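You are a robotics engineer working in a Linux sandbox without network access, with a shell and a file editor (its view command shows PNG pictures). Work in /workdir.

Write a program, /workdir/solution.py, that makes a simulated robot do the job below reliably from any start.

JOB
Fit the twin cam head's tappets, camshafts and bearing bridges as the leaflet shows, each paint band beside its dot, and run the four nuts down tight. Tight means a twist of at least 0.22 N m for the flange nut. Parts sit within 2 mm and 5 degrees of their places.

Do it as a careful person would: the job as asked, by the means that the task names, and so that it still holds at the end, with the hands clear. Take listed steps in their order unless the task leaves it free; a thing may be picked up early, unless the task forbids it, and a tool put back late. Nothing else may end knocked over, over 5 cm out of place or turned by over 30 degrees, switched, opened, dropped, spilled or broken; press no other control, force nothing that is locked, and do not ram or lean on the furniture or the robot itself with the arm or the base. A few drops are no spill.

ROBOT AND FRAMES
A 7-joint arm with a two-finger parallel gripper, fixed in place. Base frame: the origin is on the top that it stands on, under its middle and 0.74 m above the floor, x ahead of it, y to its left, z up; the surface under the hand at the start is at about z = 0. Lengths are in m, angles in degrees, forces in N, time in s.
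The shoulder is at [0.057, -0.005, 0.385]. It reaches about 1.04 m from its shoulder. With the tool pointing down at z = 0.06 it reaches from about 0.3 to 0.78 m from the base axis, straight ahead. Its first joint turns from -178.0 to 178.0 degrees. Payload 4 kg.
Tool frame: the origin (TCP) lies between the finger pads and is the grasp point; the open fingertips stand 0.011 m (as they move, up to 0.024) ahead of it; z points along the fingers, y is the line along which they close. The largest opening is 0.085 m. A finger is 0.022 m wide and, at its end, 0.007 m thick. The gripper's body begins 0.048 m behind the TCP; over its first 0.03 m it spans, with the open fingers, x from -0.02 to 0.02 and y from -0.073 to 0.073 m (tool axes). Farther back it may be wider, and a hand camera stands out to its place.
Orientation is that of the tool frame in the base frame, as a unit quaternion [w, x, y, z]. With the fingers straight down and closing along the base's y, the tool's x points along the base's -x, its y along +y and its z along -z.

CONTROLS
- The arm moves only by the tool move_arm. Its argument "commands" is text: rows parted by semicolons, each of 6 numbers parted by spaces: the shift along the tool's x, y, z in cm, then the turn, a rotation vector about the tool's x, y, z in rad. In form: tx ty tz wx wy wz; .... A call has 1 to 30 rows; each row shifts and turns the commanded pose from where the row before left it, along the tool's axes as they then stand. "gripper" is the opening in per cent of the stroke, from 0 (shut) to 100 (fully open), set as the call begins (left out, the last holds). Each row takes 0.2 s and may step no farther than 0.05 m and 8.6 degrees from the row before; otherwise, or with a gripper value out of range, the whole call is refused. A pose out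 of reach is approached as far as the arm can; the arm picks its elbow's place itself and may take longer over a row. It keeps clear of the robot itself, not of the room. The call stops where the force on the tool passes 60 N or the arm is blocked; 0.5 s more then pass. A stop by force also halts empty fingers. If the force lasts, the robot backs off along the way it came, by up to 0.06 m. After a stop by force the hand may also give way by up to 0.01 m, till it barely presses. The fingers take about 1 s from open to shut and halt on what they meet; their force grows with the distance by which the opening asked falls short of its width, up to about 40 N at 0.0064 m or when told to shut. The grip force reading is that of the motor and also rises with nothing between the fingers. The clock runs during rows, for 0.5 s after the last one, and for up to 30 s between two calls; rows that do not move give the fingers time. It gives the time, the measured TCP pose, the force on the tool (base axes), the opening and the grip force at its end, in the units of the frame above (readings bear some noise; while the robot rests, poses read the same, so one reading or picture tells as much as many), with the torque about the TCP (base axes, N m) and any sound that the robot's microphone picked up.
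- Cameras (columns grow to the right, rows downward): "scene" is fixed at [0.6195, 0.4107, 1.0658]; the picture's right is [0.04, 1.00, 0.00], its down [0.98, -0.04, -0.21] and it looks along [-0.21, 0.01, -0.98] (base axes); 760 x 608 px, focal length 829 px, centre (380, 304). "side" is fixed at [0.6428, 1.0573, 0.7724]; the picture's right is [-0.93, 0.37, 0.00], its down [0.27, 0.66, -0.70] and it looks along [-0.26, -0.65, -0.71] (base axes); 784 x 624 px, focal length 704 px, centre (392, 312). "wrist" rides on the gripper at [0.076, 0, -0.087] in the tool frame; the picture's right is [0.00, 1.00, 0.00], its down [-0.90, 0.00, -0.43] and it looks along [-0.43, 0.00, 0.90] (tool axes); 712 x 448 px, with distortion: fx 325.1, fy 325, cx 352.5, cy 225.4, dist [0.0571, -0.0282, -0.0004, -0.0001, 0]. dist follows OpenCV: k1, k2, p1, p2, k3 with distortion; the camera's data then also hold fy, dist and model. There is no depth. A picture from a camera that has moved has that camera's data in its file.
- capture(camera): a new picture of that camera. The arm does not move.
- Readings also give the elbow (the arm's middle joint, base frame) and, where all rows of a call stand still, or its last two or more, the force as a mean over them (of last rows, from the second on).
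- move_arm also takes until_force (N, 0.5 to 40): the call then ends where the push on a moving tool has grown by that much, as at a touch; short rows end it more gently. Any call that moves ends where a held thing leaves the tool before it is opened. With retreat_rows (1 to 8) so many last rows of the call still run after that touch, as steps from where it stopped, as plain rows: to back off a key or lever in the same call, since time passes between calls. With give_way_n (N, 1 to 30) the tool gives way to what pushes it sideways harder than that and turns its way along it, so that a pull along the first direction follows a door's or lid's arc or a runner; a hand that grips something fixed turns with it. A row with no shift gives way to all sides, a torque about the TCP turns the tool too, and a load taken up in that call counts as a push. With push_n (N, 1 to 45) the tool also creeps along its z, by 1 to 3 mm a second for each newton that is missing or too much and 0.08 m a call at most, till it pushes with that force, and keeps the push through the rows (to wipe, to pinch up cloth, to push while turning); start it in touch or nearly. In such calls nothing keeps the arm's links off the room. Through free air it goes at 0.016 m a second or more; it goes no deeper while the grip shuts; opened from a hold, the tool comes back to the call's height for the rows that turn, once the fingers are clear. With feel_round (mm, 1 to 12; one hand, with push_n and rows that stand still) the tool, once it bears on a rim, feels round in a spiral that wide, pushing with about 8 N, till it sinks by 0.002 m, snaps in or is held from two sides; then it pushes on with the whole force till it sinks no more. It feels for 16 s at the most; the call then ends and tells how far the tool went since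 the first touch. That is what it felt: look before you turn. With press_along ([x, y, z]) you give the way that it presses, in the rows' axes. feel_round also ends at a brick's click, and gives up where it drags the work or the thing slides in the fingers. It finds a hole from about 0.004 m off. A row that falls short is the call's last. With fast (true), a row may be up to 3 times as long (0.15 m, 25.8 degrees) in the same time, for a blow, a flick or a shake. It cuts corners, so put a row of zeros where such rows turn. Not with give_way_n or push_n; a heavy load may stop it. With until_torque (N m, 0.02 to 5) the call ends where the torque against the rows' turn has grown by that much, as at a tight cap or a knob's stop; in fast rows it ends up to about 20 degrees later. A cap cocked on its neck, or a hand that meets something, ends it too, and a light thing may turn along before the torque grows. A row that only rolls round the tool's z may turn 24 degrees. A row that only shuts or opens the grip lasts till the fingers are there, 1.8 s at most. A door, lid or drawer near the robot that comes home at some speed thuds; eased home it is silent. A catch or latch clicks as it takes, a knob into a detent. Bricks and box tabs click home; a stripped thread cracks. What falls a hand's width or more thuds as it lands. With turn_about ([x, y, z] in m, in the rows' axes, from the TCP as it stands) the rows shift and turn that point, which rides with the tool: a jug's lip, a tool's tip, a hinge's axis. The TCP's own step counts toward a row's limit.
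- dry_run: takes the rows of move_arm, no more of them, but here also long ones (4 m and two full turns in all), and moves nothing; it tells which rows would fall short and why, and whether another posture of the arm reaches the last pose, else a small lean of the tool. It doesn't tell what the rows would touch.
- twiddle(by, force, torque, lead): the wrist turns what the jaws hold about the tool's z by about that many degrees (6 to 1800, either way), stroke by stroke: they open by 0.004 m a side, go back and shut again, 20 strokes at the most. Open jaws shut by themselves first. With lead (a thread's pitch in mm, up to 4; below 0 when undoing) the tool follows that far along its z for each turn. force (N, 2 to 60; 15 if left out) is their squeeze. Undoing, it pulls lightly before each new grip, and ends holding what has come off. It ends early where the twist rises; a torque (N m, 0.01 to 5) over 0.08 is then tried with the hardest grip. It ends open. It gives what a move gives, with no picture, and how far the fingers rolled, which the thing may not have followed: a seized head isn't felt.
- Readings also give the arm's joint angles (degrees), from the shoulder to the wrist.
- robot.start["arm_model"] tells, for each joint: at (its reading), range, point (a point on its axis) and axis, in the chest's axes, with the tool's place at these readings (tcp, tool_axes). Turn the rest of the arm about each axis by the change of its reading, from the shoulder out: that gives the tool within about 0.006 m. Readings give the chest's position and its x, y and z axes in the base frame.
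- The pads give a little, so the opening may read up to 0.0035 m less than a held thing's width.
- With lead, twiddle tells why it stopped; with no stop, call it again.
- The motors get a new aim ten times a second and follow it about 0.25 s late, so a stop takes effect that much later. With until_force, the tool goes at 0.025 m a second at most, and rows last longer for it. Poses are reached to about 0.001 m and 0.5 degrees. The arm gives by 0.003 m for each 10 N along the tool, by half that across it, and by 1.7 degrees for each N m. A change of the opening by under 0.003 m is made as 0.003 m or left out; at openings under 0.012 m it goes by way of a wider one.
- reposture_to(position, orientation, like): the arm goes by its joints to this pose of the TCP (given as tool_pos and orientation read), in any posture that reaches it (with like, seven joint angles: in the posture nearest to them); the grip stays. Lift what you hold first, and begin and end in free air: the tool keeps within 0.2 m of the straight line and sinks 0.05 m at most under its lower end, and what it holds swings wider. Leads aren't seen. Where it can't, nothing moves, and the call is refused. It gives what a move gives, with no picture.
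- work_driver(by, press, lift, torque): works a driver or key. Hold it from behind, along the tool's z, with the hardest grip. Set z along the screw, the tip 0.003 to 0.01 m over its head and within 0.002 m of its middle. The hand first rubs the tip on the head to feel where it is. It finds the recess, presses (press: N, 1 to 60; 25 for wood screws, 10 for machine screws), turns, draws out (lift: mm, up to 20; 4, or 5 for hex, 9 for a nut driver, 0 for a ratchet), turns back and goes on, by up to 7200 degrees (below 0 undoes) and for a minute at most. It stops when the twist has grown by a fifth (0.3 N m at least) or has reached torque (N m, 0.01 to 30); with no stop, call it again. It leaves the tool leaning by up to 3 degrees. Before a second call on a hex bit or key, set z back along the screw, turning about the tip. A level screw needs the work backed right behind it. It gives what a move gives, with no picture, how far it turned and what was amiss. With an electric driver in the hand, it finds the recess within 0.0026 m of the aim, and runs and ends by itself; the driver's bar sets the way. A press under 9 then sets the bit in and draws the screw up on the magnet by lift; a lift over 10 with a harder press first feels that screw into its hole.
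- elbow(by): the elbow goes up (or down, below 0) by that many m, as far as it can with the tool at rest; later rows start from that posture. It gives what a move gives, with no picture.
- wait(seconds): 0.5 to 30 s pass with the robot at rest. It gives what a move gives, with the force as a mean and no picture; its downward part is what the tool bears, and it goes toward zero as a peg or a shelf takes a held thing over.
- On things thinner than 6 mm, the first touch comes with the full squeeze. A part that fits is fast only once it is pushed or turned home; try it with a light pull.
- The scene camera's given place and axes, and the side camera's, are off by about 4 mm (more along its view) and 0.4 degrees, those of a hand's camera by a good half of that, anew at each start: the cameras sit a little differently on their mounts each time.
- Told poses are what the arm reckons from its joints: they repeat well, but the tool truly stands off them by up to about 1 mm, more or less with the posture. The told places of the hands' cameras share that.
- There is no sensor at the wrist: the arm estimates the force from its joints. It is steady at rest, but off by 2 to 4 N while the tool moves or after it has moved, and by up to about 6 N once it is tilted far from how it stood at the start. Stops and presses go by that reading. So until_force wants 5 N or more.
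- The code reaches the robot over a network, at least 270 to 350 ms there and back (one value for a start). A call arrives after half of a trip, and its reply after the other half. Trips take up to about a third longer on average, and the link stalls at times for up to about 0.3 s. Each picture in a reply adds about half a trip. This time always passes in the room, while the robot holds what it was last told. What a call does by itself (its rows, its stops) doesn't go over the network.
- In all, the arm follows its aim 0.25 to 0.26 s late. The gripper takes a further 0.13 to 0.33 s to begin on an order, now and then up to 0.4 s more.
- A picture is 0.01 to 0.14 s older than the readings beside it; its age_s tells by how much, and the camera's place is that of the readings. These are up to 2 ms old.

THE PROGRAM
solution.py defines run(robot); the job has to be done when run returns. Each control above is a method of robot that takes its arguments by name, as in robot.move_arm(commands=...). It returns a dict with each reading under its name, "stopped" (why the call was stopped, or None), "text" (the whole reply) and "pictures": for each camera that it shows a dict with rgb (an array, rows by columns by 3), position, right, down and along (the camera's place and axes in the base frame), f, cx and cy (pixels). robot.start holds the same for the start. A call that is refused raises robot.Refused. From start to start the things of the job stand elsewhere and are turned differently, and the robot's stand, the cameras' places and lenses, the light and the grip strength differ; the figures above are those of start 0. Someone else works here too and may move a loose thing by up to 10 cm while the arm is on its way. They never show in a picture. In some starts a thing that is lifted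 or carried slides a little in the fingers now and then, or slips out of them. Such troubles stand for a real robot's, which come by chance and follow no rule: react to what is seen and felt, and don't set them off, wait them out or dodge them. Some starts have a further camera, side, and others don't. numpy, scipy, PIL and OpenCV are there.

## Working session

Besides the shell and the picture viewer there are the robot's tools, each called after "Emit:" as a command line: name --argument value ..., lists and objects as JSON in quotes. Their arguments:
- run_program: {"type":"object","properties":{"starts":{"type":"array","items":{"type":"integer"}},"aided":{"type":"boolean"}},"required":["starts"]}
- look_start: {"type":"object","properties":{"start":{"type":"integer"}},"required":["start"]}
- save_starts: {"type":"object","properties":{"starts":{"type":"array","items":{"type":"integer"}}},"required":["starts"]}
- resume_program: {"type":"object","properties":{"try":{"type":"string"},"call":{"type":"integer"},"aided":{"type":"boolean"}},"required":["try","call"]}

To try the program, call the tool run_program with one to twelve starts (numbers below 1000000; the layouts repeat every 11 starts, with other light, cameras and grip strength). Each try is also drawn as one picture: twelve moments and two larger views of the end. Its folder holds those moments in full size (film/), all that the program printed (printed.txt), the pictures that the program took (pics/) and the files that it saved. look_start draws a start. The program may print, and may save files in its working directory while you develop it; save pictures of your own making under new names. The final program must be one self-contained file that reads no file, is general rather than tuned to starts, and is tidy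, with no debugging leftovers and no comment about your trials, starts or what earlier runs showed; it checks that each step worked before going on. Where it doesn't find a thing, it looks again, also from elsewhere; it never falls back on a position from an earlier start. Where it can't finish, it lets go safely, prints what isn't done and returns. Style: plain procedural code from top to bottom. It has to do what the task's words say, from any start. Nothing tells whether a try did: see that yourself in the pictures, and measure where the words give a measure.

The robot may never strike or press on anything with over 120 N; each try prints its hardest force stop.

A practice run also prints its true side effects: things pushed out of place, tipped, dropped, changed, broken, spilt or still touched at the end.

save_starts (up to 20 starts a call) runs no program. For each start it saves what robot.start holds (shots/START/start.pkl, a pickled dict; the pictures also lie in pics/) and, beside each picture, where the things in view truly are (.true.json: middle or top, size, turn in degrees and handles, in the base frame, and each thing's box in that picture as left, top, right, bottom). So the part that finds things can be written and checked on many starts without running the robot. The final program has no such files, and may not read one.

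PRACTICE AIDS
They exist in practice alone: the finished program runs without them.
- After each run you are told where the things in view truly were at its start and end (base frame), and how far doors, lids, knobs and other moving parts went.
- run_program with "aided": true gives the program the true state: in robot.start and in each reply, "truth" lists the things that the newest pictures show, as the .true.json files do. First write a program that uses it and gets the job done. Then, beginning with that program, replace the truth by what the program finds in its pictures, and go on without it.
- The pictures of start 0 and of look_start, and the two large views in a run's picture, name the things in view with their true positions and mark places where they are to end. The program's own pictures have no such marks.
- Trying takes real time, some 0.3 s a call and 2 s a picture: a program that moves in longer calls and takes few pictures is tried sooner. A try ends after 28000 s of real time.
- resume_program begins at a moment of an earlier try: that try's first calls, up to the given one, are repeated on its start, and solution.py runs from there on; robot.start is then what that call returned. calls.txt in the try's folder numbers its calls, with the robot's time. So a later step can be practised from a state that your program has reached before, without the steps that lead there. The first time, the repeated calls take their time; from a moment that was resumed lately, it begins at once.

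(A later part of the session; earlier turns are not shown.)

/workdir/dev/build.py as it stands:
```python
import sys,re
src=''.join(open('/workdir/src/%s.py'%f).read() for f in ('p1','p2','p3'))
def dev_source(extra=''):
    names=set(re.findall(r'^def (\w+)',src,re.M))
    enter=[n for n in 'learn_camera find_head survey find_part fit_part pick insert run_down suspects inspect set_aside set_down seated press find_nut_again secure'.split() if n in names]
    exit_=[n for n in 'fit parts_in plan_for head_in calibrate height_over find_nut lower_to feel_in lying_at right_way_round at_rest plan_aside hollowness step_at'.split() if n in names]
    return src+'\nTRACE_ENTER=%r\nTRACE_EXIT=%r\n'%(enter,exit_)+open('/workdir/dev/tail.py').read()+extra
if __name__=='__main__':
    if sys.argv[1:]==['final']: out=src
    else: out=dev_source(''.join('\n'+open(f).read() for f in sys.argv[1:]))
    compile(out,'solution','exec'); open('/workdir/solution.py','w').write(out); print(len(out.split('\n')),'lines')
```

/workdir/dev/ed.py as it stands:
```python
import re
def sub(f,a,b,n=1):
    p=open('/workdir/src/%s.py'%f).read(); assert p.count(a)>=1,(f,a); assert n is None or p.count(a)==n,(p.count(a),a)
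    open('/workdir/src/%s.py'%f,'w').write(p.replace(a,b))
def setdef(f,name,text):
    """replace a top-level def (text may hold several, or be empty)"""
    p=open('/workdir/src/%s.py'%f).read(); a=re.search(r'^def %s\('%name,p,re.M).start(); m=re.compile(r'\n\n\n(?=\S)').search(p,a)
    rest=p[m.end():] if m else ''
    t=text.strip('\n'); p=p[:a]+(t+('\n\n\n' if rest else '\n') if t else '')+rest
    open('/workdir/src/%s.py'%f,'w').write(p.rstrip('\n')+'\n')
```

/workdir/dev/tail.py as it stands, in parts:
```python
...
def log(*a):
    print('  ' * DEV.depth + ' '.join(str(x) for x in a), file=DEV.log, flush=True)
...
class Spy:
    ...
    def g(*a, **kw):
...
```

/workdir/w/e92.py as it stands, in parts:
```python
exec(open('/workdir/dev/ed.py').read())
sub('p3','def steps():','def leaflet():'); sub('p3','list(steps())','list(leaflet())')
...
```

```bash
cd /workdir; cat > w/t90.py <<'EOF'
import re,glob,sys
for f in sorted(glob.glob('runs/%s*/log.txt'%sys.argv[1])):
    head=None; out=[]; cur=None
    for l in open(f):
        m=re.search(r'track_head \{head <\[.*?\] y(\S+?)>',l)
        if m: head=float(m.group(1))
        if '> run_down' in l: cur=[]; snug=False
        if cur is None: continue
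        m=re.search(r'< find_nut <\[(.*?)\] y(\S+?)>',l)
        if m and snug: cur.append('%.0f'%((head-float(m.group(2)))%30))
        m=re.search(r' (\d+)r .* g([\d.]+)/(\d+)',l)
        if m and 13.8<float(m.group(2))<15.5 and 'gap=' not in l: snug=True; cur.append('(%sr %s)'%(m.group(1),m.group(2)))
        if '< run_down' in l: out.append(' '.join(cur)+' '+l.split()[-1]); cur=None
    print(f.split('/')[1]); [print('   ',o) for o in out]
EOF
python3 w/t90.py 046
```

```text
046_start102
    (2r 14.0) (30r 14.0) (30r 14.0) (30r 14.0) True
    (2r 14.0) (30r 14.0) (30r 14.0) (30r 14.0) True
    (2r 14.0) (30r 14.0) (30r 14.0) (30r 14.0) (30r 14.0) True
    (2r 14.0) (30r 14.0) (30r 14.0) (30r 14.0) (30r 14.0) True
046_start28
    (2r 14.0) (30r 14.0) (30r 14.0) (30r 14.0) (30r 14.0) (30r 14.0) True
    (2r 14.0) (30r 14.0) (30r 14.0) (30r 14.0) (30r 14.0) (30r 14.0) True
    (2r 14.0) (30r 14.0) (30r 14.0) (30r 14.0) (30r 14.0) (30r 14.0) True
    (21r 14.7) (30r 14.0) (30r 14.0) (30r 14.0) (30r 14.0) (30r 14.0) True
046_start43
    (2r 13.9) (30r 13.9) (30r 13.9) (30r 13.9) (30r 13.9) (30r 13.9) True
    (22r 13.9) (30r 13.9) (30r 13.9) (30r 13.9) (30r 13.9) (30r 13.9) True
    (2r 13.9) (30r 13.9) (30r 13.9) (30r 13.9) (30r 13.9) (30r 13.9) True
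    (2r 13.9) (30r 13.9) (30r 13.9) (30r 13.9) (30r 13.9) (30r 13.9) True
046_start48
    (2r 14.0) (30r 14.0) (30r 14.0) (30r 14.0) (30r 14.0) (30r 14.0) True
    (2r 14.0) (30r 14.0) (30r 14.0) (30r 14.0) (30r 14.0) (30r 14.0) True
    (2r 14.0) (30r 14.0) (30r 14.0) (30r 14.0) (30r 14.0) (30r 14.0) True
    (2r 14.0) (30r 14.0) (30r 14.0) (30r 14.0) (30r 14.4) (30r 14.0) True
046_start50
    (2r 14.0) (30r 14.0) (30r 14.0) (30r 14.0) (30r 14.0) True
    (2r 14.0) (30r 14.0) (30r 14.0) (30r 14.0) (30r 14.0) True
    (2r 14.0) (30r 14.0) (30r 14.0) (30r 14.0) (30r 14.0) True
    (2r 14.0) (30r 14.0) (30r 14.0) (30r 14.0) (30r 14.0) True
046_start66
    (2r 13.9) (30r 13.9) (30r 13.9) (30r 13.9) (30r 13.9) (30r 14.4) True
    (2r 13.9) (30r 13.9) (30r 13.9) (30r 13.9) (30r 13.9) (30r 13.9) True
    (2r 13.9) (30r 13.9) (30r 13.9) (30r 13.9) (30r 13.9) (30r 13.9) True
    (2r 13.9) (30r 13.9) (30r 13.9) (30r 13.9) (30r 13.9) (30r 13.9) True
046_start73
    (2r 14.1) (30r 14.1) (30r 14.1) (30r 14.1) (30r 14.1) (30r 14.1) True
    (21r 14.7) (30r 14.1) (30r 14.1) (30r 14.1) (30r 14.1) (30r 14.1) True
    (2r 14.1) (30r 14.1) (30r 14.4) (30r 14.1) (30r 14.1) (30r 14.1) True
    (2r 14.1) (30r 14.1) (30r 14.1) (30r 14.1) (30r 14.1) (30r 14.1) True
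046_start77
    (2r 13.9) (30r 13.9) (30r 13.9) (30r 13.9) True
    (2r 13.9) (30r 13.9) (30r 13.9) (30r 13.9) True
    (22r 13.9) (30r 13.9) (30r 13.9) (30r 13.9) True
    (2r 13.9) (30r 13.9) (30r 13.9) (30r 13.9) True
046_start81
    (2r 13.9) (30r 13.9) (30r 13.9) (30r 13.9) (30r 13.9) (30r 13.9) True
    (2r 13.9) (30r 13.9) (30r 13.9) (30r 13.9) (30r 13.9) (30r 13.9) True
    (2r 13.9) (30r 13.9) (30r 13.9) (30r 13.9) (30r 13.9) (30r 13.9) True
    (2r 13.9) (30r 13.9) (30r 13.9) (30r 13.9) (30r 13.9) (30r 13.9) True
046_start82
    (22r 14.9) (30r 14.0) (30r 14.0) (30r 14.0) (30r 14.0) True
    (2r 14.0) (30r 14.0) (30r 14.0) (30r 14.0) (30r 14.0) True
    (2r 14.0) (30r 14.0) (30r 14.0) (30r 14.0) (30r 14.0) True
    (2r 14.0) (30r 14.0) (30r 14.0) (30r 14.0) (30r 14.0) True
046_start86
    (2r 14.0) True
    (2r 14.0) True
    (2r 14.0) True
    (2r 14.0) True
046_start94
    (21r 14.5) (30r 13.9) (30r 13.9) (30r 13.9) (30r 13.9) (30r 13.9) True
    (21r 14.8) (30r 13.9) (30r 13.9) (30r 13.9) (30r 13.9) (30r 13.9) True
    (2r 13.9) (30r 13.9) (30r 14.5) (30r 13.9) (30r 13.9) (30r 13.9) True
    (2r 13.9) (30r 13.9) (30r 13.9) (30r 13.9) (30r 13.9) (30r 13.9) True
```

```bash
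cd /workdir; python3 dev/build.py final; cp solution.py w/final_v29.py; rm -rf w/src_v29; cp -r src w/src_v29; sed -n 1,78p solution.py; grep -n "bear_down\|flange\b" solution.py | head; awk 'length>120' solution.py | wc -l; python3 -m pyflakes solution.py 2>&1 | head; sed -n '/^# -* the nuts/,/^# -* the job/p' solution.py; tail -22 solution.py
```

```text
2072 lines
"""Fit the twin cam head's tappets, camshafts, bearing bridges and nuts.

The head and the parts are found by fitting their outlines to the edges in the hand camera's pictures.
Each part is fitted in the leaflet's order and checked. One that slips or has been moved is sought,
stood upright and fitted. The fingers run the nuts down, a wrist's turn at a time.

Lengths are in metres and angles in radians. A pose is a pair (position, 3 x 3 axes).
"""
from collections import namedtuple
from contextlib import suppress
from itertools import islice, product
from types import SimpleNamespace

import cv2
import numpy as np
from scipy.ndimage import gaussian_filter1d, minimum_filter
from scipy.spatial.transform import Rotation

DEG = np.pi / 180
UP = np.array([0.0, 0.0, 1.0])
EYE = np.eye(3)
ORIGIN = np.zeros(3), EYE

# The arm and the hand.
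SHOULDER = np.array([0.06, 0.0, 0.385])
WRIST_TO_TCP = 0.3095
WRIST_REACH = (0.255, 0.722)
CAMERA = np.array([0.0756, 0.0, -0.0859])
STROKE = 0.0852
ROLL = 170 * DEG
RELEASE = 0.0045
TRAVEL = 0.17
TALLEST = 0.13

# The head, in its own frame: the blue dot lies towards +y and the sprockets go towards +x.
FACE = 0.062
BORES = (-0.075, -0.0342, 0.0342, 0.075)
CAM_LINE = 0.028
SADDLE = 0.086
PEDESTAL = 0.1025
STUD_LINE = 0.0473
STUD_TOP = 0.115
TAPPET_TOP = 0.070
BRIDGE_TOP = 0.104
NUT_HEIGHT = 0.008
NUT_TOP = BRIDGE_TOP + NUT_HEIGHT
LEAD_IN = 0.003
PITCH = 0.00125
TIGHT = 0.22
FIRM_GRIP = 41
PULL_WORTH = 3

# The parts. The origin is the middle of the top face, or of a camshaft's paint band, and x runs
# along a part, so that the jaws close along y. rest: the origin's height on a tray; bite: how far
# the fingertips reach below the origin; play: what the jaws open beyond the width; entry: how far
# the part slides in to its place; short: how much of that it does by its own weight, since the
# fingers are in the way; slack: how much sooner yet it may be let go.
Part = namedtuple('Part', 'shape tray width height rest bite play entry short slack')
PARTS = {
    'inlet tappet': Part('tappet', 'blue', 0.028, 0.024, 0.029, 0.017, 0.009, 0.016, 0.010, 0.002),
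    'exhaust tappet': Part('tappet', 'blue', 0.024, 0.024, 0.029, 0.017, 0.009, 0.016, 0.010, 0.002),
    'inlet camshaft': Part('camshaft', 'green', 0.020, 0.0, 0.032, 0.020, 0.008, 0.014, 0.0, 0.0025),
    'exhaust camshaft': Part('camshaft', 'green', 0.020, 0.0, 0.032, 0.020, 0.008, 0.014, 0.0, 0.0025),
    'bridge': Part('bridge', 'green', 0.016, 0.018, 0.023, 0.015, 0.006, 0.029, 0.007, 0.003),
    'nut': Part('nut', 'blue', 0.013, NUT_HEIGHT, 0.019, 0.0052, 0.008, 0.003, 0.0, 0.0009),
}
FLANGE = 0.0174
TRAY_FLOOR = 0.005
TRAY_RIM = 0.013
CELL = 0.005

# Where on a pad a part may be held: how far along the tool's x from its middle, and from its tip.
PAD_SPOTS = [(along / 1000, depth / 1000) for along in (0, -2.5, 2.5, -5, 5) for depth in (2.2, 3.5, 6, 10, 15)]

arm = SimpleNamespace()
world = SimpleNamespace()


711:    flange = [rim(view, -0.0068 * UP, 0.0087, UP), rim(view, -NUT_HEIGHT * UP, 0.0087, -UP),
714:    for rows, z, radius in ((np.vstack(hexagon), -0.0074, 0.009), (np.vstack(flange), -0.001, 0.0071)):
767:        corners, flange = around(0 * UP, 0.0075, 6), circle(-0.007 * UP, 0.0087, 36, -BRASS)
768:        flange = flange[(flange[:, 1] @ unit(eye) > -0.1) & (pose[0][2] < 0.03)]
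769:        rows = np.vstack([circle(0 * UP, 0.0042, 24, BRASS), flange] + [
0
python3.13: No module named pyflakes
# ---------------------------------------------------------------- the nuts

def find_nut(guess):
    """Where the nut stands on its stud and how its flats are turned, or None."""
    cam = snapshot()
    turns = [spun(guess, yaw * DEG) for yaw in range(0, 60, 6)]
    guess = ranked('nut', turns, [cam], grid_of((0.009, 0.009, 0), (0.0005, 0.0005, 1)))[0].pose
    seen = fit('nut', guess, [cam], freedom(x=0.002, y=0.002, yaw=0.2), (0.0015, 0.0012, 0.001))
    return seen.pose if seen.count > 20 and seen.share > 0.6 and looks_like('nut', seen.pose, cam) else None


def find_nut_again(place, height):
    """Find the head anew, which may have been dragged along, and look for the nut on its stud."""
    if not find_head():
        return None
    tool = grip_on(at_height(compose(world.head, place), height))
    travel(aloft(tool))
    move(raised(tool, 0.012))
    return find_nut(at_height(compose(world.head, place), height))


def grip_on(nut):
    """The tool's pose on two flats of the nut, with the wrist wound back for a stroke."""
    yaw = yaw_and_lean(arm.aim[1])[0] + ROLL - wrist_roll()
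    yaw -= (yaw - heading(nut[1][:, 0])) % (60 * DEG)
    return nut[0] + UP * (tip_length(PARTS['nut'].width) - PARTS['nut'].bite), attitude(yaw)


def on_flats():
    return abs(arm.gap - 0.0129) < 0.0009


def jaws_spread():
    """Whether the nut has resisted till its corners spread the jaws."""
    return not on_flats() and arm.gap > PARTS['nut'].width


def stroke():
    """Turn the gripped nut as far as the wrist goes, and on by small steps once it resists."""
    if roll_by(-ROLL - wrist_roll(), -0.001, until_torque=TIGHT):
        for _ in range(10):
            if not on_flats() or wrist_roll() < -ROLL - 10 * DEG or roll_by(-4 * DEG, 0):
                break


def pull():
    """Turn very slowly till the jaws are spread, which gives a snug nut the time to follow a little farther."""
    angles = np.linspace(3, 12, 30)
    for _ in range(3):
        if follow([spun(arm.aim, angle * DEG) for angle in angles]) or not on_flats():
            break
        angles = np.linspace(0.3, 3, 10)


def nudge_back(home):
    """The strokes drag the loose head along a little: bring the gripped nut back towards this place of the tool."""
    drift = (arm.pose[0] - home) * [1, 1, 0]
    if norm(drift) > 0.003 and on_flats():
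        move((arm.aim[0] - unit(drift) * min(norm(drift), 0.008), arm.aim[1]), step=0.003)


def run_down(place):
    """Turn the nut down its stud, stroke by stroke, and tighten it. Tells whether it is tight; None if it is not there.

    A firm grip is spread only by well over the twist that is asked for; a weaker one makes up for it by slow pulls.
    """
    nut, deeper, pulls, snug, tight = compose(world.head, place), 0.0, 0, False, False
    if not (world.berth and alike(world.berth, world.head, 0.02, 10 * DEG)):
        world.berth = world.head
    set_jaws(opening('nut'))
    travel(aloft(grip_on(nut)))
    for _ in range(30):
        roll_by(roll_of(grip_on(nut)) - wrist_roll(), 0.005)
        nut = find_nut(nut) or find_nut_again(place, nut[0][2])
        if nut is None:
            return None
        move(raised(grip_on(nut), -deeper))
        set_jaws(0)
        if on_flats():
            before, start, home = wrist_roll(), arm.pose[0], arm.pose[0] + compose(world.berth, place)[0] - nut[0]
            squeeze = arm.reply['gripper_force']
            if snug:
                pull()
                pulls += 1
            else:
                stroke()
            snug = jaws_spread()
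            tight = snug and squeeze + PULL_WORTH * pulls > FIRM_GRIP
            nudge_back(home)
            angle = wrist_roll() - before
            nut = nut[0] + (arm.pose[0] - start) * [1, 1, 0], nut[1]
            nut = spun(at_height(nut, max(nut[0][2] + PITCH * angle / (2 * np.pi), NUT_TOP)), angle)
        if not snug and not on_flats():
            deeper += 0.0008 if arm.gap < PARTS['nut'].width else -0.0008
        set_jaws(opening('nut'))
        if tight:
            break
    move(raised(arm.aim, 0.035))
    return tight or snug


# ---------------------------------------------------------------- the job
    reset_aim()
    world.todo, world.fitted, world.untightened = list(leaflet()), [], []
    world.mount, world.balance = ORIGIN, np.ones(3, np.float32)
    world.head, world.berth, world.front, world.trays, world.pans = None, None, None, {}, []
    world.loose, world.homes, world.driver, world.easel = [], {}, [], np.zeros((0, 3))
    world.tour, world.before, world.places, world.room = [], [], None, None
    world.balked, world.refused = [], []
    world.kind, world.width, world.held = None, 0.0, None


def run(robot):
    begin(robot)
    try:
        do_job()
    except robot.Refused as refusal:
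        print('The robot refused a call: %s' % refusal)
    if holding():
        lower_to(at_height(arm.aim, 0.02))
        let_go()
    move(at_height(arm.aim, 0.25))
    for kind, place in world.untightened + world.todo:
        print('Not done: the %s at x = %.0f mm, y = %.0f mm on the head.' % (kind, *1000 * place[0][:2]))
```

```bash
cd /workdir; cat > /tmp/e31.py <<'EOF'
exec(open('/workdir/dev/ed.py').read())
sub('p3','    return tight or snug\n','    return tight\n')
sub('p1','TIGHT = 0.22\n','\n# The twist asked for, the squeeze that gives it with some to spare, and the squeeze that a slow pull makes up for.\nTIGHT = 0.22\n')
EOF
python3 /tmp/e31.py; python3 dev/build.py final; cp solution.py w/final_v29.py; rm -rf w/src_v29; cp -r src w/src_v29; awk 'length>120' solution.py | wc -l; sed -n 44,56p solution.py; grep -nE "open\(|pickle|truth|import os|sleep" solution.py
```

```text
2074 lines
0
BRIDGE_TOP = 0.104
NUT_HEIGHT = 0.008
NUT_TOP = BRIDGE_TOP + NUT_HEIGHT
LEAD_IN = 0.003
PITCH = 0.00125

# The twist asked for, the squeeze that gives it with some to spare, and the squeeze that a slow pull makes up for.
TIGHT = 0.22
FIRM_GRIP = 41
PULL_WORTH = 3

# The parts. The origin is the middle of the top face, or of a camshaft's paint band, and x runs
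# along a part, so that the jaws close along y. rest: the origin's height on a tray; bite: how far
```

Emit:
run_program --starts '[110,111,112,113,114,115,116,117,118,119,120,121]'

```text
start 110: the program ran to its end; ended at 1273 s after 654 calls; force stops 0; side effects: none; picture: runs/047_start110/film.png
truly, at the start (base frame, m): twin cam head middle [0.41, 0.368, 0.058], turned 11.0 degrees; inlet tappet middle [0.333, 0.043, 0.017], turned 96.0 degrees; inlet tappet middle [0.327, 0.092, 0.017], turned 96.0 degrees; inlet tappet middle [0.322, 0.142, 0.017], turned 96.0 degrees; inlet tappet middle [0.316, 0.192, 0.017], turned 96.0 degrees; inlet camshaft middle [0.302, 0.682, 0.032], turned 89.0 degrees; exhaust tappet middle [0.387, 0.049, 0.017], turned 96.0 degrees; exhaust tappet middle [0.382, 0.098, 0.017], turned 96.0 degrees; exhaust tappet middle [0.376, 0.148, 0.017], turned 96.0 degrees; exhaust tappet middle [0.371, 0.198, 0.017], turned 96.0 degrees; exhaust camshaft middle [0.358, 0.681, 0.032], turned 89.0 degrees; bearing bridge middle [0.397, 0.635, 0.014], turned -1.0 degrees; bearing bridge middle [0.431, 0.634, 0.014], turned -1.0 degrees; flange nut middle [0.442, 0.055, 0.015], turned 96.0 degrees; flange nut middle [0.437, 0.104, 0.015], turned 96.0 degrees; flange nut middle [0.431, 0.154, 0.015], turned 96.0 degrees
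truly, at the end (base frame, m): twin cam head middle [0.41, 0.366, 0.058], turned 10.0 degrees; inlet tappet middle [0.479, 0.407, 0.058], turned -67.0 degrees; inlet tappet middle [0.439, 0.4, 0.058], turned 123.0 degrees; inlet tappet middle [0.371, 0.388, 0.058], turned 120.0 degrees; inlet tappet middle [0.331, 0.381, 0.058], turned 74.0 degrees; inlet camshaft middle [0.413, 0.395, 0.086], turned 10.0 degrees; exhaust tappet middle [0.489, 0.352, 0.058], turned -105.0 degrees; exhaust tappet middle [0.449, 0.345, 0.058], turned 158.0 degrees; exhaust tappet middle [0.381, 0.333, 0.058], turned 118.0 degrees; exhaust tappet middle [0.341, 0.326, 0.058], turned 113.0 degrees; exhaust camshaft middle [0.423, 0.34, 0.086], turned 10.0 degrees; bearing bridge middle [0.512, 0.384, 0.095], turned 10.0 degrees; bearing bridge middle [0.309, 0.348, 0.095], turned 10.0 degrees; flange nut middle [0.503, 0.431, 0.108], turned 142.0 degrees; flange nut middle [0.52, 0.338, 0.108], turned 143.0 degrees; flange nut middle [0.3, 0.395, 0.108], turned 82.0 degrees

start 111: the program ran to its end; ended at 1450 s after 743 calls; force stops 0; side effects: none; picture: runs/047_start111/film.png
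truly, at the start (base frame, m): twin cam head middle [0.387, 0.413, 0.058], turned 171.0 degrees; inlet tappet middle [0.328, 0.011, 0.017], turned 100.0 degrees; inlet tappet middle [0.319, 0.061, 0.017], turned 100.0 degrees; inlet tappet middle [0.311, 0.11, 0.017], turned 100.0 degrees; inlet tappet middle [0.302, 0.159, 0.017], turned 100.0 degrees; inlet camshaft middle [0.318, 0.678, 0.032], turned 85.0 degrees; exhaust tappet middle [0.382, 0.021, 0.017], turned 100.0 degrees; exhaust tappet middle [0.373, 0.07, 0.017], turned 100.0 degrees; exhaust tappet middle [0.365, 0.119, 0.017], turned 100.0 degrees; exhaust tappet middle [0.356, 0.169, 0.017], turned 100.0 degrees; exhaust camshaft middle [0.374, 0.673, 0.032], turned 85.0 degrees; bearing bridge middle [0.41, 0.625, 0.014], turned -5.0 degrees; bearing bridge middle [0.444, 0.622, 0.014], turned -5.0 degrees; flange nut middle [0.436, 0.03, 0.015], turned 100.0 degrees; flange nut middle [0.428, 0.08, 0.015], turned 100.0 degrees; flange nut middle [0.419, 0.129, 0.015], turned 100.0 degrees
truly, at the end (base frame, m): twin cam head middle [0.392, 0.419, 0.058], turned 172.0 degrees; inlet tappet middle [0.313, 0.402, 0.058], turned 94.0 degrees; inlet tappet middle [0.354, 0.396, 0.058], turned 139.0 degrees; inlet tappet middle [0.422, 0.387, 0.058], turned 120.0 degrees; inlet tappet middle [0.463, 0.381, 0.058], turned 108.0 degrees; inlet camshaft middle [0.381, 0.392, 0.086], turned 172.0 degrees; exhaust tappet middle [0.321, 0.457, 0.058], turned 93.0 degrees; exhaust tappet middle [0.361, 0.452, 0.058], turned -176.0 degrees; exhaust tappet middle [0.43, 0.442, 0.058], turned 119.0 degrees; exhaust tappet middle [0.47, 0.436, 0.058], turned -86.0 degrees; exhaust camshaft middle [0.387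, 0.448, 0.086], turned 172.0 degrees; bearing bridge middle [0.494, 0.405, 0.095], turned -8.0 degrees; bearing bridge middle [0.29, 0.433, 0.095], turned -8.0 degrees; flange nut middle [0.283, 0.386, 0.108], turned 95.0 degrees; flange nut middle [0.296, 0.48, 0.108], turned 64.0 degrees; flange nut middle [0.487, 0.358, 0.108], turned 126.0 degrees

start 112: the program ran to its end; ended at 1485 s after 748 calls; force stops 0; side effects: none; picture: runs/047_start112/film.png
truly, at the start (base frame, m): twin cam head middle [0.343, 0.312, 0.058], turned 169.0 degrees; inlet tappet middle [0.737, 0.28, 0.017], turned -167.0 degrees; inlet tappet middle [0.688, 0.269, 0.017], turned -167.0 degrees; inlet tappet middle [0.639, 0.257, 0.017], turned -167.0 degrees; inlet tappet middle [0.59, 0.246, 0.017], turned -167.0 degrees; inlet camshaft middle [0.036, 0.265, 0.032], turned 172.0 degrees; exhaust tappet middle [0.724, 0.334, 0.017], turned -167.0 degrees; exhaust tappet middle [0.675, 0.322, 0.017], turned -167.0 degrees; exhaust tappet middle [0.627, 0.311, 0.017], turned -167.0 degrees; exhaust tappet middle [0.578, 0.3, 0.017], turned -167.0 degrees; exhaust camshaft middle [0.044, 0.32, 0.032], turned 172.0 degrees; bearing bridge middle [0.094, 0.353, 0.014], turned 82.0 degrees; bearing bridge middle [0.099, 0.387, 0.014], turned 82.0 degrees; flange nut middle [0.712, 0.387, 0.015], turned -167.0 degrees; flange nut middle [0.663, 0.376, 0.015], turned -167.0 degrees; flange nut middle [0.614, 0.365, 0.015], turned -167.0 degrees
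truly, at the end (base frame, m): twin cam head middle [0.347, 0.317, 0.058], turned 168.0 degrees; inlet tappet middle [0.268, 0.306, 0.058], turned -2.0 degrees; inlet tappet middle [0.308, 0.297, 0.058], turned -151.0 degrees; inlet tappet middle [0.375, 0.283, 0.058], turned -150.0 degrees; inlet tappet middle [0.415, 0.274, 0.058], turned -2.0 degrees; inlet camshaft middle [0.334, 0.291, 0.086], turned 168.0 degrees; exhaust tappet middle [0.28, 0.36, 0.058], turned -2.0 degrees; exhaust tappet middle [0.32, 0.352, 0.058], turned -105.0 degrees; exhaust tappet middle [0.387, 0.337, 0.058], turned -151.0 degrees; exhaust tappet middle [0.427, 0.329, 0.058], turned -2.0 degrees; exhaust camshaft middle [0.346, 0.346, 0.086], turned 168.0 degrees; bearing bridge middle [0.448, 0.296, 0.095], turned -12.0 degrees; bearing bridge middle [0.247, 0.339, 0.095], turned -12.0 degrees; flange nut middle [0.237, 0.292, 0.108], turned -151.0 degrees; flange nut middle [0.257, 0.385, 0.108], turned 180.0 degrees; flange nut middle [0.438, 0.249, 0.108], turned -179.0 degrees

start 113: the program ran to its end; ended at 1409 s after 746 calls; force stops 0; side effects: none; picture: runs/047_start113/film.png
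truly, at the start (base frame, m): twin cam head middle [0.36, 0.333, 0.058], turned 91.0 degrees; inlet tappet middle [0.298, -0.052, 0.017], turned 86.0 degrees; inlet tappet middle [0.302, -0.002, 0.017], turned 86.0 degrees; inlet tappet middle [0.305, 0.048, 0.017], turned 86.0 degrees; inlet tappet middle [0.309, 0.098, 0.017], turned 86.0 degrees; inlet camshaft middle [0.314, 0.629, 0.032], turned 92.0 degrees; exhaust tappet middle [0.353, -0.056, 0.017], turned 86.0 degrees; exhaust tappet middle [0.357, -0.006, 0.017], turned 86.0 degrees; exhaust tappet middle [0.36, 0.044, 0.017], turned 86.0 degrees; exhaust tappet middle [0.364, 0.094, 0.017], turned 86.0 degrees; exhaust camshaft middle [0.37, 0.631, 0.032], turned 92.0 degrees; bearing bridge middle [0.411, 0.587, 0.014], turned 2.0 degrees; bearing bridge middle [0.445, 0.588, 0.014], turned 2.0 degrees; flange nut middle [0.408, -0.06, 0.015], turned 86.0 degrees; flange nut middle [0.412, -0.01, 0.015], turned 86.0 degrees; flange nut middle [0.415, 0.04, 0.015], turned 86.0 degrees
truly, at the end (base frame, m): twin cam head middle [0.368, 0.33, 0.058], turned 90.0 degrees; inlet tappet middle [0.34, 0.406, 0.058], turned 73.0 degrees; inlet tappet middle [0.34, 0.365, 0.058], turned 117.0 degrees; inlet tappet middle [0.34, 0.296, 0.058], turned 117.0 degrees; inlet tappet middle [0.339, 0.255, 0.058], turned 101.0 degrees; inlet camshaft middle [0.34, 0.338, 0.086], turned 90.0 degrees; exhaust tappet middle [0.396, 0.405, 0.058], turned 128.0 degrees; exhaust tappet middle [0.396, 0.364, 0.058], turned 163.0 degrees; exhaust tappet middle [0.395, 0.295, 0.058], turned 119.0 degrees; exhaust tappet middle [0.395, 0.255, 0.058], turned 172.0 degrees; exhaust camshaft middle [0.396, 0.338, 0.086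], turned 90.0 degrees; bearing bridge middle [0.367, 0.227, 0.095], turned -91.0 degrees; bearing bridge middle [0.369, 0.433, 0.095], turned -91.0 degrees; flange nut middle [0.321, 0.434, 0.108], turned 11.0 degrees; flange nut middle [0.416, 0.433, 0.108], turned 132.0 degrees; flange nut middle [0.319, 0.228, 0.108], turned 101.0 degrees

start 114: the program ran to its end; ended at 1261 s after 675 calls; force stops 0; side effects: none; picture: runs/047_start114/film.png
truly, at the start (base frame, m): twin cam head middle [0.338, 0.327, 0.058], turned -102.0 degrees; inlet tappet middle [0.708, 0.281, 0.017], turned -179.0 degrees; inlet tappet middle [0.658, 0.28, 0.017], turned -179.0 degrees; inlet tappet middle [0.608, 0.278, 0.017], turned -179.0 degrees; inlet tappet middle [0.558, 0.277, 0.017], turned -179.0 degrees; inlet camshaft middle [0.014, 0.28, 0.032], turned -172.0 degrees; exhaust tappet middle [0.706, 0.336, 0.017], turned -179.0 degrees; exhaust tappet middle [0.656, 0.335, 0.017], turned -179.0 degrees; exhaust tappet middle [0.606, 0.333, 0.017], turned -179.0 degrees; exhaust tappet middle [0.556, 0.332, 0.017], turned -179.0 degrees; exhaust camshaft middle [0.006, 0.335, 0.032], turned -172.0 degrees; bearing bridge middle [0.045, 0.381, 0.014], turned 98.0 degrees; bearing bridge middle [0.04, 0.415, 0.014], turned 98.0 degrees; flange nut middle [0.705, 0.391, 0.015], turned -179.0 degrees; flange nut middle [0.655, 0.39, 0.015], turned -179.0 degrees; flange nut middle [0.605, 0.388, 0.015], turned -179.0 degrees
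truly, at the end (base frame, m): twin cam head middle [0.334, 0.331, 0.058], turned -102.0 degrees; inlet tappet middle [0.345, 0.251, 0.058], turned -46.0 degrees; inlet tappet middle [0.354, 0.291, 0.058], turned -157.0 degrees; inlet tappet middle [0.368, 0.359, 0.058], turned -157.0 degrees; inlet tappet middle [0.377, 0.399, 0.058], turned -158.0 degrees; inlet camshaft middle [0.36, 0.318, 0.086], turned -102.0 degrees; exhaust tappet middle [0.29, 0.263, 0.058], turned 23.0 degrees; exhaust tappet middle [0.299, 0.303, 0.058], turned -112.0 degrees; exhaust tappet middle [0.314, 0.371, 0.058], turned -157.0 degrees; exhaust tappet middle [0.323, 0.41, 0.058], turned 81.0 degrees; exhaust camshaft middle [0.305, 0.33, 0.086], turned -102.0 degrees; bearing bridge middle [0.356, 0.432, 0.095], turned 78.0 degrees; bearing bridge middle [0.311, 0.23, 0.095], turned 78.0 degrees; flange nut middle [0.358, 0.22, 0.108], turned -150.0 degrees; flange nut middle [0.265, 0.24, 0.108], turned -180.0 degrees; flange nut middle [0.402, 0.421, 0.108], turned 151.0 degrees

start 115: the program ran to its end; ended at 1251 s after 649 calls; force stops 0; side effects: none; picture: runs/047_start115/film.png
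truly, at the start (base frame, m): twin cam head middle [0.363, 0.289, 0.058], turned 156.0 degrees; inlet tappet middle [0.333, -0.07, 0.017], turned 101.0 degrees; inlet tappet middle [0.324, -0.021, 0.017], turned 101.0 degrees; inlet tappet middle [0.314, 0.028, 0.017], turned 101.0 degrees; inlet tappet middle [0.304, 0.077, 0.017], turned 101.0 degrees; inlet camshaft middle [0.317, 0.645, 0.032], turned 97.0 degrees; exhaust tappet middle [0.387, -0.059, 0.017], turned 101.0 degrees; exhaust tappet middle [0.378, -0.01, 0.017], turned 101.0 degrees; exhaust tappet middle [0.368, 0.039, 0.017], turned 101.0 degrees; exhaust tappet middle [0.358, 0.088, 0.017], turned 101.0 degrees; exhaust camshaft middle [0.373, 0.652, 0.032], turned 97.0 degrees; bearing bridge middle [0.418, 0.612, 0.014], turned 7.0 degrees; bearing bridge middle [0.452, 0.616, 0.014], turned 7.0 degrees; flange nut middle [0.441, -0.049, 0.015], turned 101.0 degrees; flange nut middle [0.432, 0.0, 0.015], turned 101.0 degrees; flange nut middle [0.422, 0.049, 0.015], turned 101.0 degrees
truly, at the end (base frame, m): twin cam head middle [0.368, 0.293, 0.058], turned 156.0 degrees; inlet tappet middle [0.288, 0.299, 0.058], turned 76.0 degrees; inlet tappet middle [0.325, 0.282, 0.058], turned 139.0 degrees; inlet tappet middle [0.388, 0.253, 0.058], turned 135.0 degrees; inlet tappet middle [0.425, 0.237, 0.058], turned 103.0 degrees; inlet camshaft middle [0.35, 0.27, 0.086], turned 156.0 degrees; exhaust tappet middle [0.311, 0.35, 0.058], turned 77.0 degrees; exhaust tappet middle [0.348, 0.333, 0.058], turned -175.0 degrees; exhaust tappet middle [0.411, 0.304, 0.058], turned 140.0 degrees; exhaust tappet middle [0.448, 0.287, 0.058], turned -103.0 degrees; exhaust camshaft middle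 [0.372, 0.322, 0.086], turned 156.0 degrees; bearing bridge middle [0.462, 0.25, 0.095], turned -24.0 degrees; bearing bridge middle [0.274, 0.336, 0.095], turned -24.0 degrees; flange nut middle [0.255, 0.292, 0.108], turned 138.0 degrees; flange nut middle [0.294, 0.379, 0.108], turned 48.0 degrees; flange nut middle [0.442, 0.207, 0.108], turned 108.0 degrees

start 116: the program ran to its end; ended at 1388 s after 698 calls; force stops 0; side effects: none; picture: runs/047_start116/film.png
truly, at the start (base frame, m): twin cam head middle [0.353, 0.415, 0.058], turned 159.0 degrees; inlet tappet middle [0.747, 0.35, 0.017], turned -161.0 degrees; inlet tappet middle [0.7, 0.333, 0.017], turned -161.0 degrees; inlet tappet middle [0.653, 0.317, 0.017], turned -161.0 degrees; inlet tappet middle [0.606, 0.301, 0.017], turned -161.0 degrees; inlet camshaft middle [0.028, 0.326, 0.032], turned 165.0 degrees; exhaust tappet middle [0.729, 0.402, 0.017], turned -161.0 degrees; exhaust tappet middle [0.682, 0.385, 0.017], turned -161.0 degrees; exhaust tappet middle [0.635, 0.369, 0.017], turned -161.0 degrees; exhaust tappet middle [0.588, 0.352, 0.017], turned -161.0 degrees; exhaust camshaft middle [0.042, 0.38, 0.032], turned 165.0 degrees; bearing bridge middle [0.096, 0.407, 0.014], turned 75.0 degrees; bearing bridge middle [0.105, 0.44, 0.014], turned 75.0 degrees; flange nut middle [0.711, 0.454, 0.015], turned -161.0 degrees; flange nut middle [0.664, 0.437, 0.015], turned -161.0 degrees; flange nut middle [0.617, 0.421, 0.015], turned -161.0 degrees
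truly, at the end (base frame, m): twin cam head middle [0.358, 0.418, 0.058], turned 158.0 degrees; inlet tappet middle [0.277, 0.42, 0.058], turned -59.0 degrees; inlet tappet middle [0.315, 0.405, 0.058], turned -138.0 degrees; inlet tappet middle [0.379, 0.379, 0.058], turned -139.0 degrees; inlet tappet middle [0.417, 0.364, 0.058], turned -5.0 degrees; inlet camshaft middle [0.341, 0.395, 0.086], turned 158.0 degrees; exhaust tappet middle [0.298, 0.472, 0.058], turned 10.0 degrees; exhaust tappet middle [0.336, 0.457, 0.058], turned -123.0 degrees; exhaust tappet middle [0.4, 0.431, 0.058], turned -134.0 degrees; exhaust tappet middle [0.438, 0.416, 0.058], turned -5.0 degrees; exhaust camshaft middle [0.362, 0.447, 0.086], turned 158.0 degrees; bearing bridge middle [0.262, 0.456, 0.095], turned 158.0 degrees; bearing bridge middle [0.454, 0.38, 0.095], turned -22.0 degrees; flange nut middle [0.244, 0.412, 0.108], turned -161.0 degrees; flange nut middle [0.279, 0.5, 0.108], turned 111.0 degrees; flange nut middle [0.436, 0.336, 0.108], turned 170.0 degrees

start 117: the program ran to its end; ended at 1251 s after 641 calls; force stops 0; side effects: none; picture: runs/047_start117/film.png
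truly, at the start (base frame, m): twin cam head middle [0.259, 0.321, 0.058], turned -107.0 degrees; inlet tappet middle [0.674, 0.251, 0.017], turned 170.0 degrees; inlet tappet middle [0.625, 0.26, 0.017], turned 170.0 degrees; inlet tappet middle [0.575, 0.268, 0.017], turned 170.0 degrees; inlet tappet middle [0.526, 0.277, 0.017], turned 170.0 degrees; inlet camshaft middle [-0.023, 0.271, 0.032], turned -177.0 degrees; exhaust tappet middle [0.683, 0.305, 0.017], turned 170.0 degrees; exhaust tappet middle [0.634, 0.314, 0.017], turned 170.0 degrees; exhaust tappet middle [0.585, 0.322, 0.017], turned 170.0 degrees; exhaust tappet middle [0.536, 0.331, 0.017], turned 170.0 degrees; exhaust camshaft middle [-0.026, 0.327, 0.032], turned -177.0 degrees; bearing bridge middle [0.017, 0.37, 0.014], turned 93.0 degrees; bearing bridge middle [0.015, 0.404, 0.014], turned 93.0 degrees; flange nut middle [0.693, 0.359, 0.015], turned 170.0 degrees; flange nut middle [0.643, 0.368, 0.015], turned 170.0 degrees; flange nut middle [0.594, 0.377, 0.015], turned 170.0 degrees
truly, at the end (base frame, m): twin cam head middle [0.259, 0.321, 0.058], turned -107.0 degrees; inlet tappet middle [0.263, 0.241, 0.058], turned 179.0 degrees; inlet tappet middle [0.275, 0.28, 0.058], turned -164.0 degrees; inlet tappet middle [0.296, 0.346, 0.058], turned -120.0 degrees; inlet tappet middle [0.308, 0.385, 0.058], turned -121.0 degrees; inlet camshaft middle [0.283, 0.306, 0.086], turned -107.0 degrees; exhaust tappet middle [0.209, 0.258, 0.058], turned -118.0 degrees; exhaust tappet middle [0.222, 0.297, 0.058], turned -164.0 degrees; exhaust tappet middle [0.242, 0.363, 0.058], turned -163.0 degrees; exhaust tappet middle [0.255, 0.401, 0.058], turned -164.0 degrees; exhaust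 camshaft middle [0.23, 0.323, 0.086], turned -107.0 degrees; bearing bridge middle [0.29, 0.42, 0.095], turned 72.0 degrees; bearing bridge middle [0.228, 0.223, 0.095], turned 73.0 degrees; flange nut middle [0.273, 0.209, 0.108], turned 176.0 degrees; flange nut middle [0.183, 0.237, 0.108], turned 147.0 degrees; flange nut middle [0.335, 0.405, 0.108], turned 176.0 degrees

start 118: the program ran to its end; ended at 1419 s after 715 calls; force stops 0; side effects: none; picture: runs/047_start118/film.png
truly, at the start (base frame, m): twin cam head middle [0.244, 0.327, 0.058], turned 78.0 degrees; inlet tappet middle [0.698, 0.304, 0.017], turned -160.0 degrees; inlet tappet middle [0.651, 0.287, 0.017], turned -160.0 degrees; inlet tappet middle [0.604, 0.27, 0.017], turned -160.0 degrees; inlet tappet middle [0.556, 0.253, 0.017], turned -160.0 degrees; inlet camshaft middle [-0.013, 0.25, 0.032], turned 174.0 degrees; exhaust tappet middle [0.679, 0.356, 0.017], turned -160.0 degrees; exhaust tappet middle [0.632, 0.339, 0.017], turned -160.0 degrees; exhaust tappet middle [0.585, 0.322, 0.017], turned -160.0 degrees; exhaust tappet middle [0.538, 0.305, 0.017], turned -160.0 degrees; exhaust camshaft middle [-0.008, 0.305, 0.032], turned 174.0 degrees; bearing bridge middle [0.042, 0.34, 0.014], turned 84.0 degrees; bearing bridge middle [0.045, 0.374, 0.014], turned 84.0 degrees; flange nut middle [0.661, 0.407, 0.015], turned -160.0 degrees; flange nut middle [0.614, 0.391, 0.015], turned -160.0 degrees; flange nut middle [0.567, 0.374, 0.015], turned -160.0 degrees
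truly, at the end (base frame, m): twin cam head middle [0.247, 0.325, 0.058], turned 79.0 degrees; inlet tappet middle [0.235, 0.405, 0.058], turned -83.0 degrees; inlet tappet middle [0.227, 0.364, 0.058], turned -127.0 degrees; inlet tappet middle [0.213, 0.297, 0.058], turned -128.0 degrees; inlet tappet middle [0.205, 0.256, 0.058], turned -83.0 degrees; inlet camshaft middle [0.221, 0.337, 0.086], turned 79.0 degrees; exhaust tappet middle [0.29, 0.393, 0.058], turned -143.0 degrees; exhaust tappet middle [0.282, 0.353, 0.058], turned -94.0 degrees; exhaust tappet middle [0.268, 0.286, 0.058], turned -139.0 degrees; exhaust tappet middle [0.26, 0.245, 0.058], turned -126.0 degrees; exhaust camshaft middle [0.276, 0.326, 0.086], turned 79.0 degrees; bearing bridge middle [0.228, 0.224, 0.095], turned 79.0 degrees; bearing bridge middle [0.268, 0.426, 0.095], turned 79.0 degrees; flange nut middle [0.221, 0.435, 0.108], turned 179.0 degrees; flange nut middle [0.314, 0.417, 0.108], turned 179.0 degrees; flange nut middle [0.181, 0.233, 0.108], turned 151.0 degrees

start 119: the program ran to its end; ended at 1428 s after 721 calls; force stops 0; side effects: none; picture: runs/047_start119/film.png
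truly, at the start (base frame, m): twin cam head middle [0.476, 0.002, 0.058], turned 5.0 degrees; inlet tappet middle [0.707, -0.306, 0.017], turned 144.0 degrees; inlet tappet middle [0.666, -0.277, 0.017], turned 144.0 degrees; inlet tappet middle [0.626, -0.248, 0.017], turned 144.0 degrees; inlet tappet middle [0.585, -0.218, 0.017], turned 144.0 degrees; inlet camshaft middle [0.196, 0.183, 0.032], turned 139.0 degrees; exhaust tappet middle [0.739, -0.262, 0.017], turned 144.0 degrees; exhaust tappet middle [0.699, -0.233, 0.017], turned 144.0 degrees; exhaust tappet middle [0.658, -0.203, 0.017], turned 144.0 degrees; exhaust tappet middle [0.618, -0.174, 0.017], turned 144.0 degrees; exhaust camshaft middle [0.233, 0.225, 0.032], turned 139.0 degrees; bearing bridge middle [0.293, 0.225, 0.014], turned 49.0 degrees; bearing bridge middle [0.316, 0.25, 0.014], turned 49.0 degrees; flange nut middle [0.771, -0.218, 0.015], turned 144.0 degrees; flange nut middle [0.731, -0.188, 0.015], turned 144.0 degrees; flange nut middle [0.69, -0.159, 0.015], turned 144.0 degrees
truly, at the end (base frame, m): twin cam head middle [0.474, -0.006, 0.058], turned 4.0 degrees; inlet tappet middle [0.548, 0.027, 0.058], turned 174.0 degrees; inlet tappet middle [0.507, 0.024, 0.058], turned 160.0 degrees; inlet tappet middle [0.438, 0.02, 0.058], turned 170.0 degrees; inlet tappet middle [0.397, 0.017, 0.058], turned -106.0 degrees; inlet camshaft middle [0.48, 0.023, 0.086], turned 4.0 degrees; exhaust tappet middle [0.551, -0.029, 0.058], turned 153.0 degrees; exhaust tappet middle [0.51, -0.032, 0.058], turned -165.0 degrees; exhaust tappet middle [0.442, -0.036, 0.058], turned 170.0 degrees; exhaust tappet middle [0.401, -0.038, 0.058], turned 164.0 degrees; exhaust camshaft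 middle [0.484, -0.033, 0.086], turned 4.0 degrees; bearing bridge middle [0.371, -0.013, 0.095], turned 4.0 degrees; bearing bridge middle [0.577, 0.0, 0.095], turned 4.0 degrees; flange nut middle [0.574, 0.048, 0.108], turned 47.0 degrees; flange nut middle [0.58, -0.047, 0.108], turned 106.0 degrees; flange nut middle [0.368, 0.035, 0.108], turned 77.0 degrees

start 120: the program ran to its end; ended at 1488 s after 745 calls; force stops 0; side effects: none; picture: runs/047_start120/film.png
truly, at the start (base frame, m): twin cam head middle [0.321, 0.405, 0.058], turned 175.0 degrees; inlet tappet middle [0.719, 0.319, 0.017], turned -177.0 degrees; inlet tappet middle [0.669, 0.316, 0.017], turned -177.0 degrees; inlet tappet middle [0.619, 0.313, 0.017], turned -177.0 degrees; inlet tappet middle [0.57, 0.31, 0.017], turned -177.0 degrees; inlet camshaft middle [0.033, 0.323, 0.032], turned -169.0 degrees; exhaust tappet middle [0.716, 0.374, 0.017], turned -177.0 degrees; exhaust tappet middle [0.666, 0.371, 0.017], turned -177.0 degrees; exhaust tappet middle [0.616, 0.368, 0.017], turned -177.0 degrees; exhaust tappet middle [0.566, 0.365, 0.017], turned -177.0 degrees; exhaust camshaft middle [0.022, 0.378, 0.032], turned -169.0 degrees; bearing bridge middle [0.058, 0.427, 0.014], turned 101.0 degrees; bearing bridge middle [0.052, 0.46, 0.014], turned 101.0 degrees; flange nut middle [0.713, 0.429, 0.015], turned -177.0 degrees; flange nut middle [0.663, 0.426, 0.015], turned -177.0 degrees; flange nut middle [0.613, 0.423, 0.015], turned -177.0 degrees
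truly, at the end (base frame, m): twin cam head middle [0.325, 0.412, 0.058], turned 176.0 degrees; inlet tappet middle [0.248, 0.389, 0.058], turned 29.0 degrees; inlet tappet middle [0.289, 0.386, 0.058], turned -149.0 degrees; inlet tappet middle [0.358, 0.381, 0.058], turned -151.0 degrees; inlet tappet middle [0.398, 0.378, 0.058], turned 0.0 degrees; inlet camshaft middle [0.316, 0.384, 0.086], turned 176.0 degrees; exhaust tappet middle [0.252, 0.445, 0.058], turned 0.0 degrees; exhaust tappet middle [0.293, 0.442, 0.058], turned -124.0 degrees; exhaust tappet middle [0.362, 0.437, 0.058], turned -150.0 degrees; exhaust tappet middle [0.403, 0.434, 0.058], turned 1.0 degrees; exhaust camshaft middle [0.32, 0.44, 0.086], turned 176.0 degrees; bearing bridge middle [0.428, 0.404, 0.095], turned -4.0 degrees; bearing bridge middle [0.223, 0.42, 0.095], turned 176.0 degrees; flange nut middle [0.219, 0.372, 0.108], turned -144.0 degrees; flange nut middle [0.226, 0.467, 0.108], turned 126.0 degrees; flange nut middle [0.424, 0.357, 0.108], turned -173.0 degrees

start 121: the program ran to its end; ended at 1384 s after 723 calls; force stops 0; side effects: none; picture: runs/047_start121/film.png
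truly, at the start (base frame, m): twin cam head middle [0.41, 0.368, 0.058], turned 11.0 degrees; inlet tappet middle [0.333, 0.043, 0.017], turned 96.0 degrees; inlet tappet middle [0.327, 0.092, 0.017], turned 96.0 degrees; inlet tappet middle [0.322, 0.142, 0.017], turned 96.0 degrees; inlet tappet middle [0.316, 0.192, 0.017], turned 96.0 degrees; inlet camshaft middle [0.302, 0.682, 0.032], turned 89.0 degrees; exhaust tappet middle [0.387, 0.049, 0.017], turned 96.0 degrees; exhaust tappet middle [0.382, 0.098, 0.017], turned 96.0 degrees; exhaust tappet middle [0.376, 0.148, 0.017], turned 96.0 degrees; exhaust tappet middle [0.371, 0.198, 0.017], turned 96.0 degrees; exhaust camshaft middle [0.358, 0.681, 0.032], turned 89.0 degrees; bearing bridge middle [0.397, 0.635, 0.014], turned -1.0 degrees; bearing bridge middle [0.431, 0.634, 0.014], turned -1.0 degrees; flange nut middle [0.442, 0.055, 0.015], turned 96.0 degrees; flange nut middle [0.437, 0.104, 0.015], turned 96.0 degrees; flange nut middle [0.431, 0.154, 0.015], turned 96.0 degrees
truly, at the end (base frame, m): twin cam head middle [0.41, 0.368, 0.058], turned 10.0 degrees; inlet tappet middle [0.48, 0.408, 0.058], turned -68.0 degrees; inlet tappet middle [0.439, 0.401, 0.058], turned 121.0 degrees; inlet tappet middle [0.371, 0.389, 0.058], turned 121.0 degrees; inlet tappet middle [0.331, 0.382, 0.058], turned 76.0 degrees; inlet camshaft middle [0.413, 0.397, 0.086], turned 10.0 degrees; exhaust tappet middle [0.49, 0.353, 0.058], turned -105.0 degrees; exhaust tappet middle [0.449, 0.346, 0.058], turned 158.0 degrees; exhaust tappet middle [0.381, 0.334, 0.058], turned 121.0 degrees; exhaust tappet middle [0.341, 0.327, 0.058], turned 113.0 degrees; exhaust camshaft middle [0.423, 0.341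, 0.086], turned 10.0 degrees; bearing bridge middle [0.309, 0.349, 0.095], turned 10.0 degrees; bearing bridge middle [0.512, 0.386, 0.095], turned 10.0 degrees; flange nut middle [0.503, 0.433, 0.108], turned 142.0 degrees; flange nut middle [0.52, 0.339, 0.108], turned 143.0 degrees; flange nut middle [0.3, 0.396, 0.108], turned 82.0 degrees
```

```bash
cd /workdir; for d in runs/047*; do echo "$d pics $(ls $d/pics/*.png | wc -l) printed[$(cat $d/printed.txt | tr '\n' ' ')] $(grep -ci 'thud\|left the' $d/calls.txt)"; done; ls runs/047_start110/film | tail -5; ls runs/047_start110/pics | tail -4; cmp solution.py runs/047_start110/solution.py && echo same; python3 - <<'EOF'
from PIL import Image
im=Image.open('/workdir/runs/047_start110/film.png'); print(im.size)
EOF
```

```text
runs/047_start110 pics 154 printed[] 0
runs/047_start111 pics 166 printed[] 0
runs/047_start112 pics 163 printed[] 0
runs/047_start113 pics 159 printed[] 0
runs/047_start114 pics 144 printed[] 0
runs/047_start115 pics 149 printed[] 0
runs/047_start116 pics 154 printed[] 0
runs/047_start117 pics 149 printed[] 0
runs/047_start118 pics 154 printed[] 0
runs/047_start119 pics 170 printed[] 0
runs/047_start120 pics 158 printed[] 0
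runs/047_start121 pics 159 printed[] 0
07_606s.png
08_754s.png
09_881s.png
10_1087s.png
11_1273s.png
701_wrist.json
701_wrist.png
707_wrist.json
707_wrist.png
same
(1280, 1000)
```

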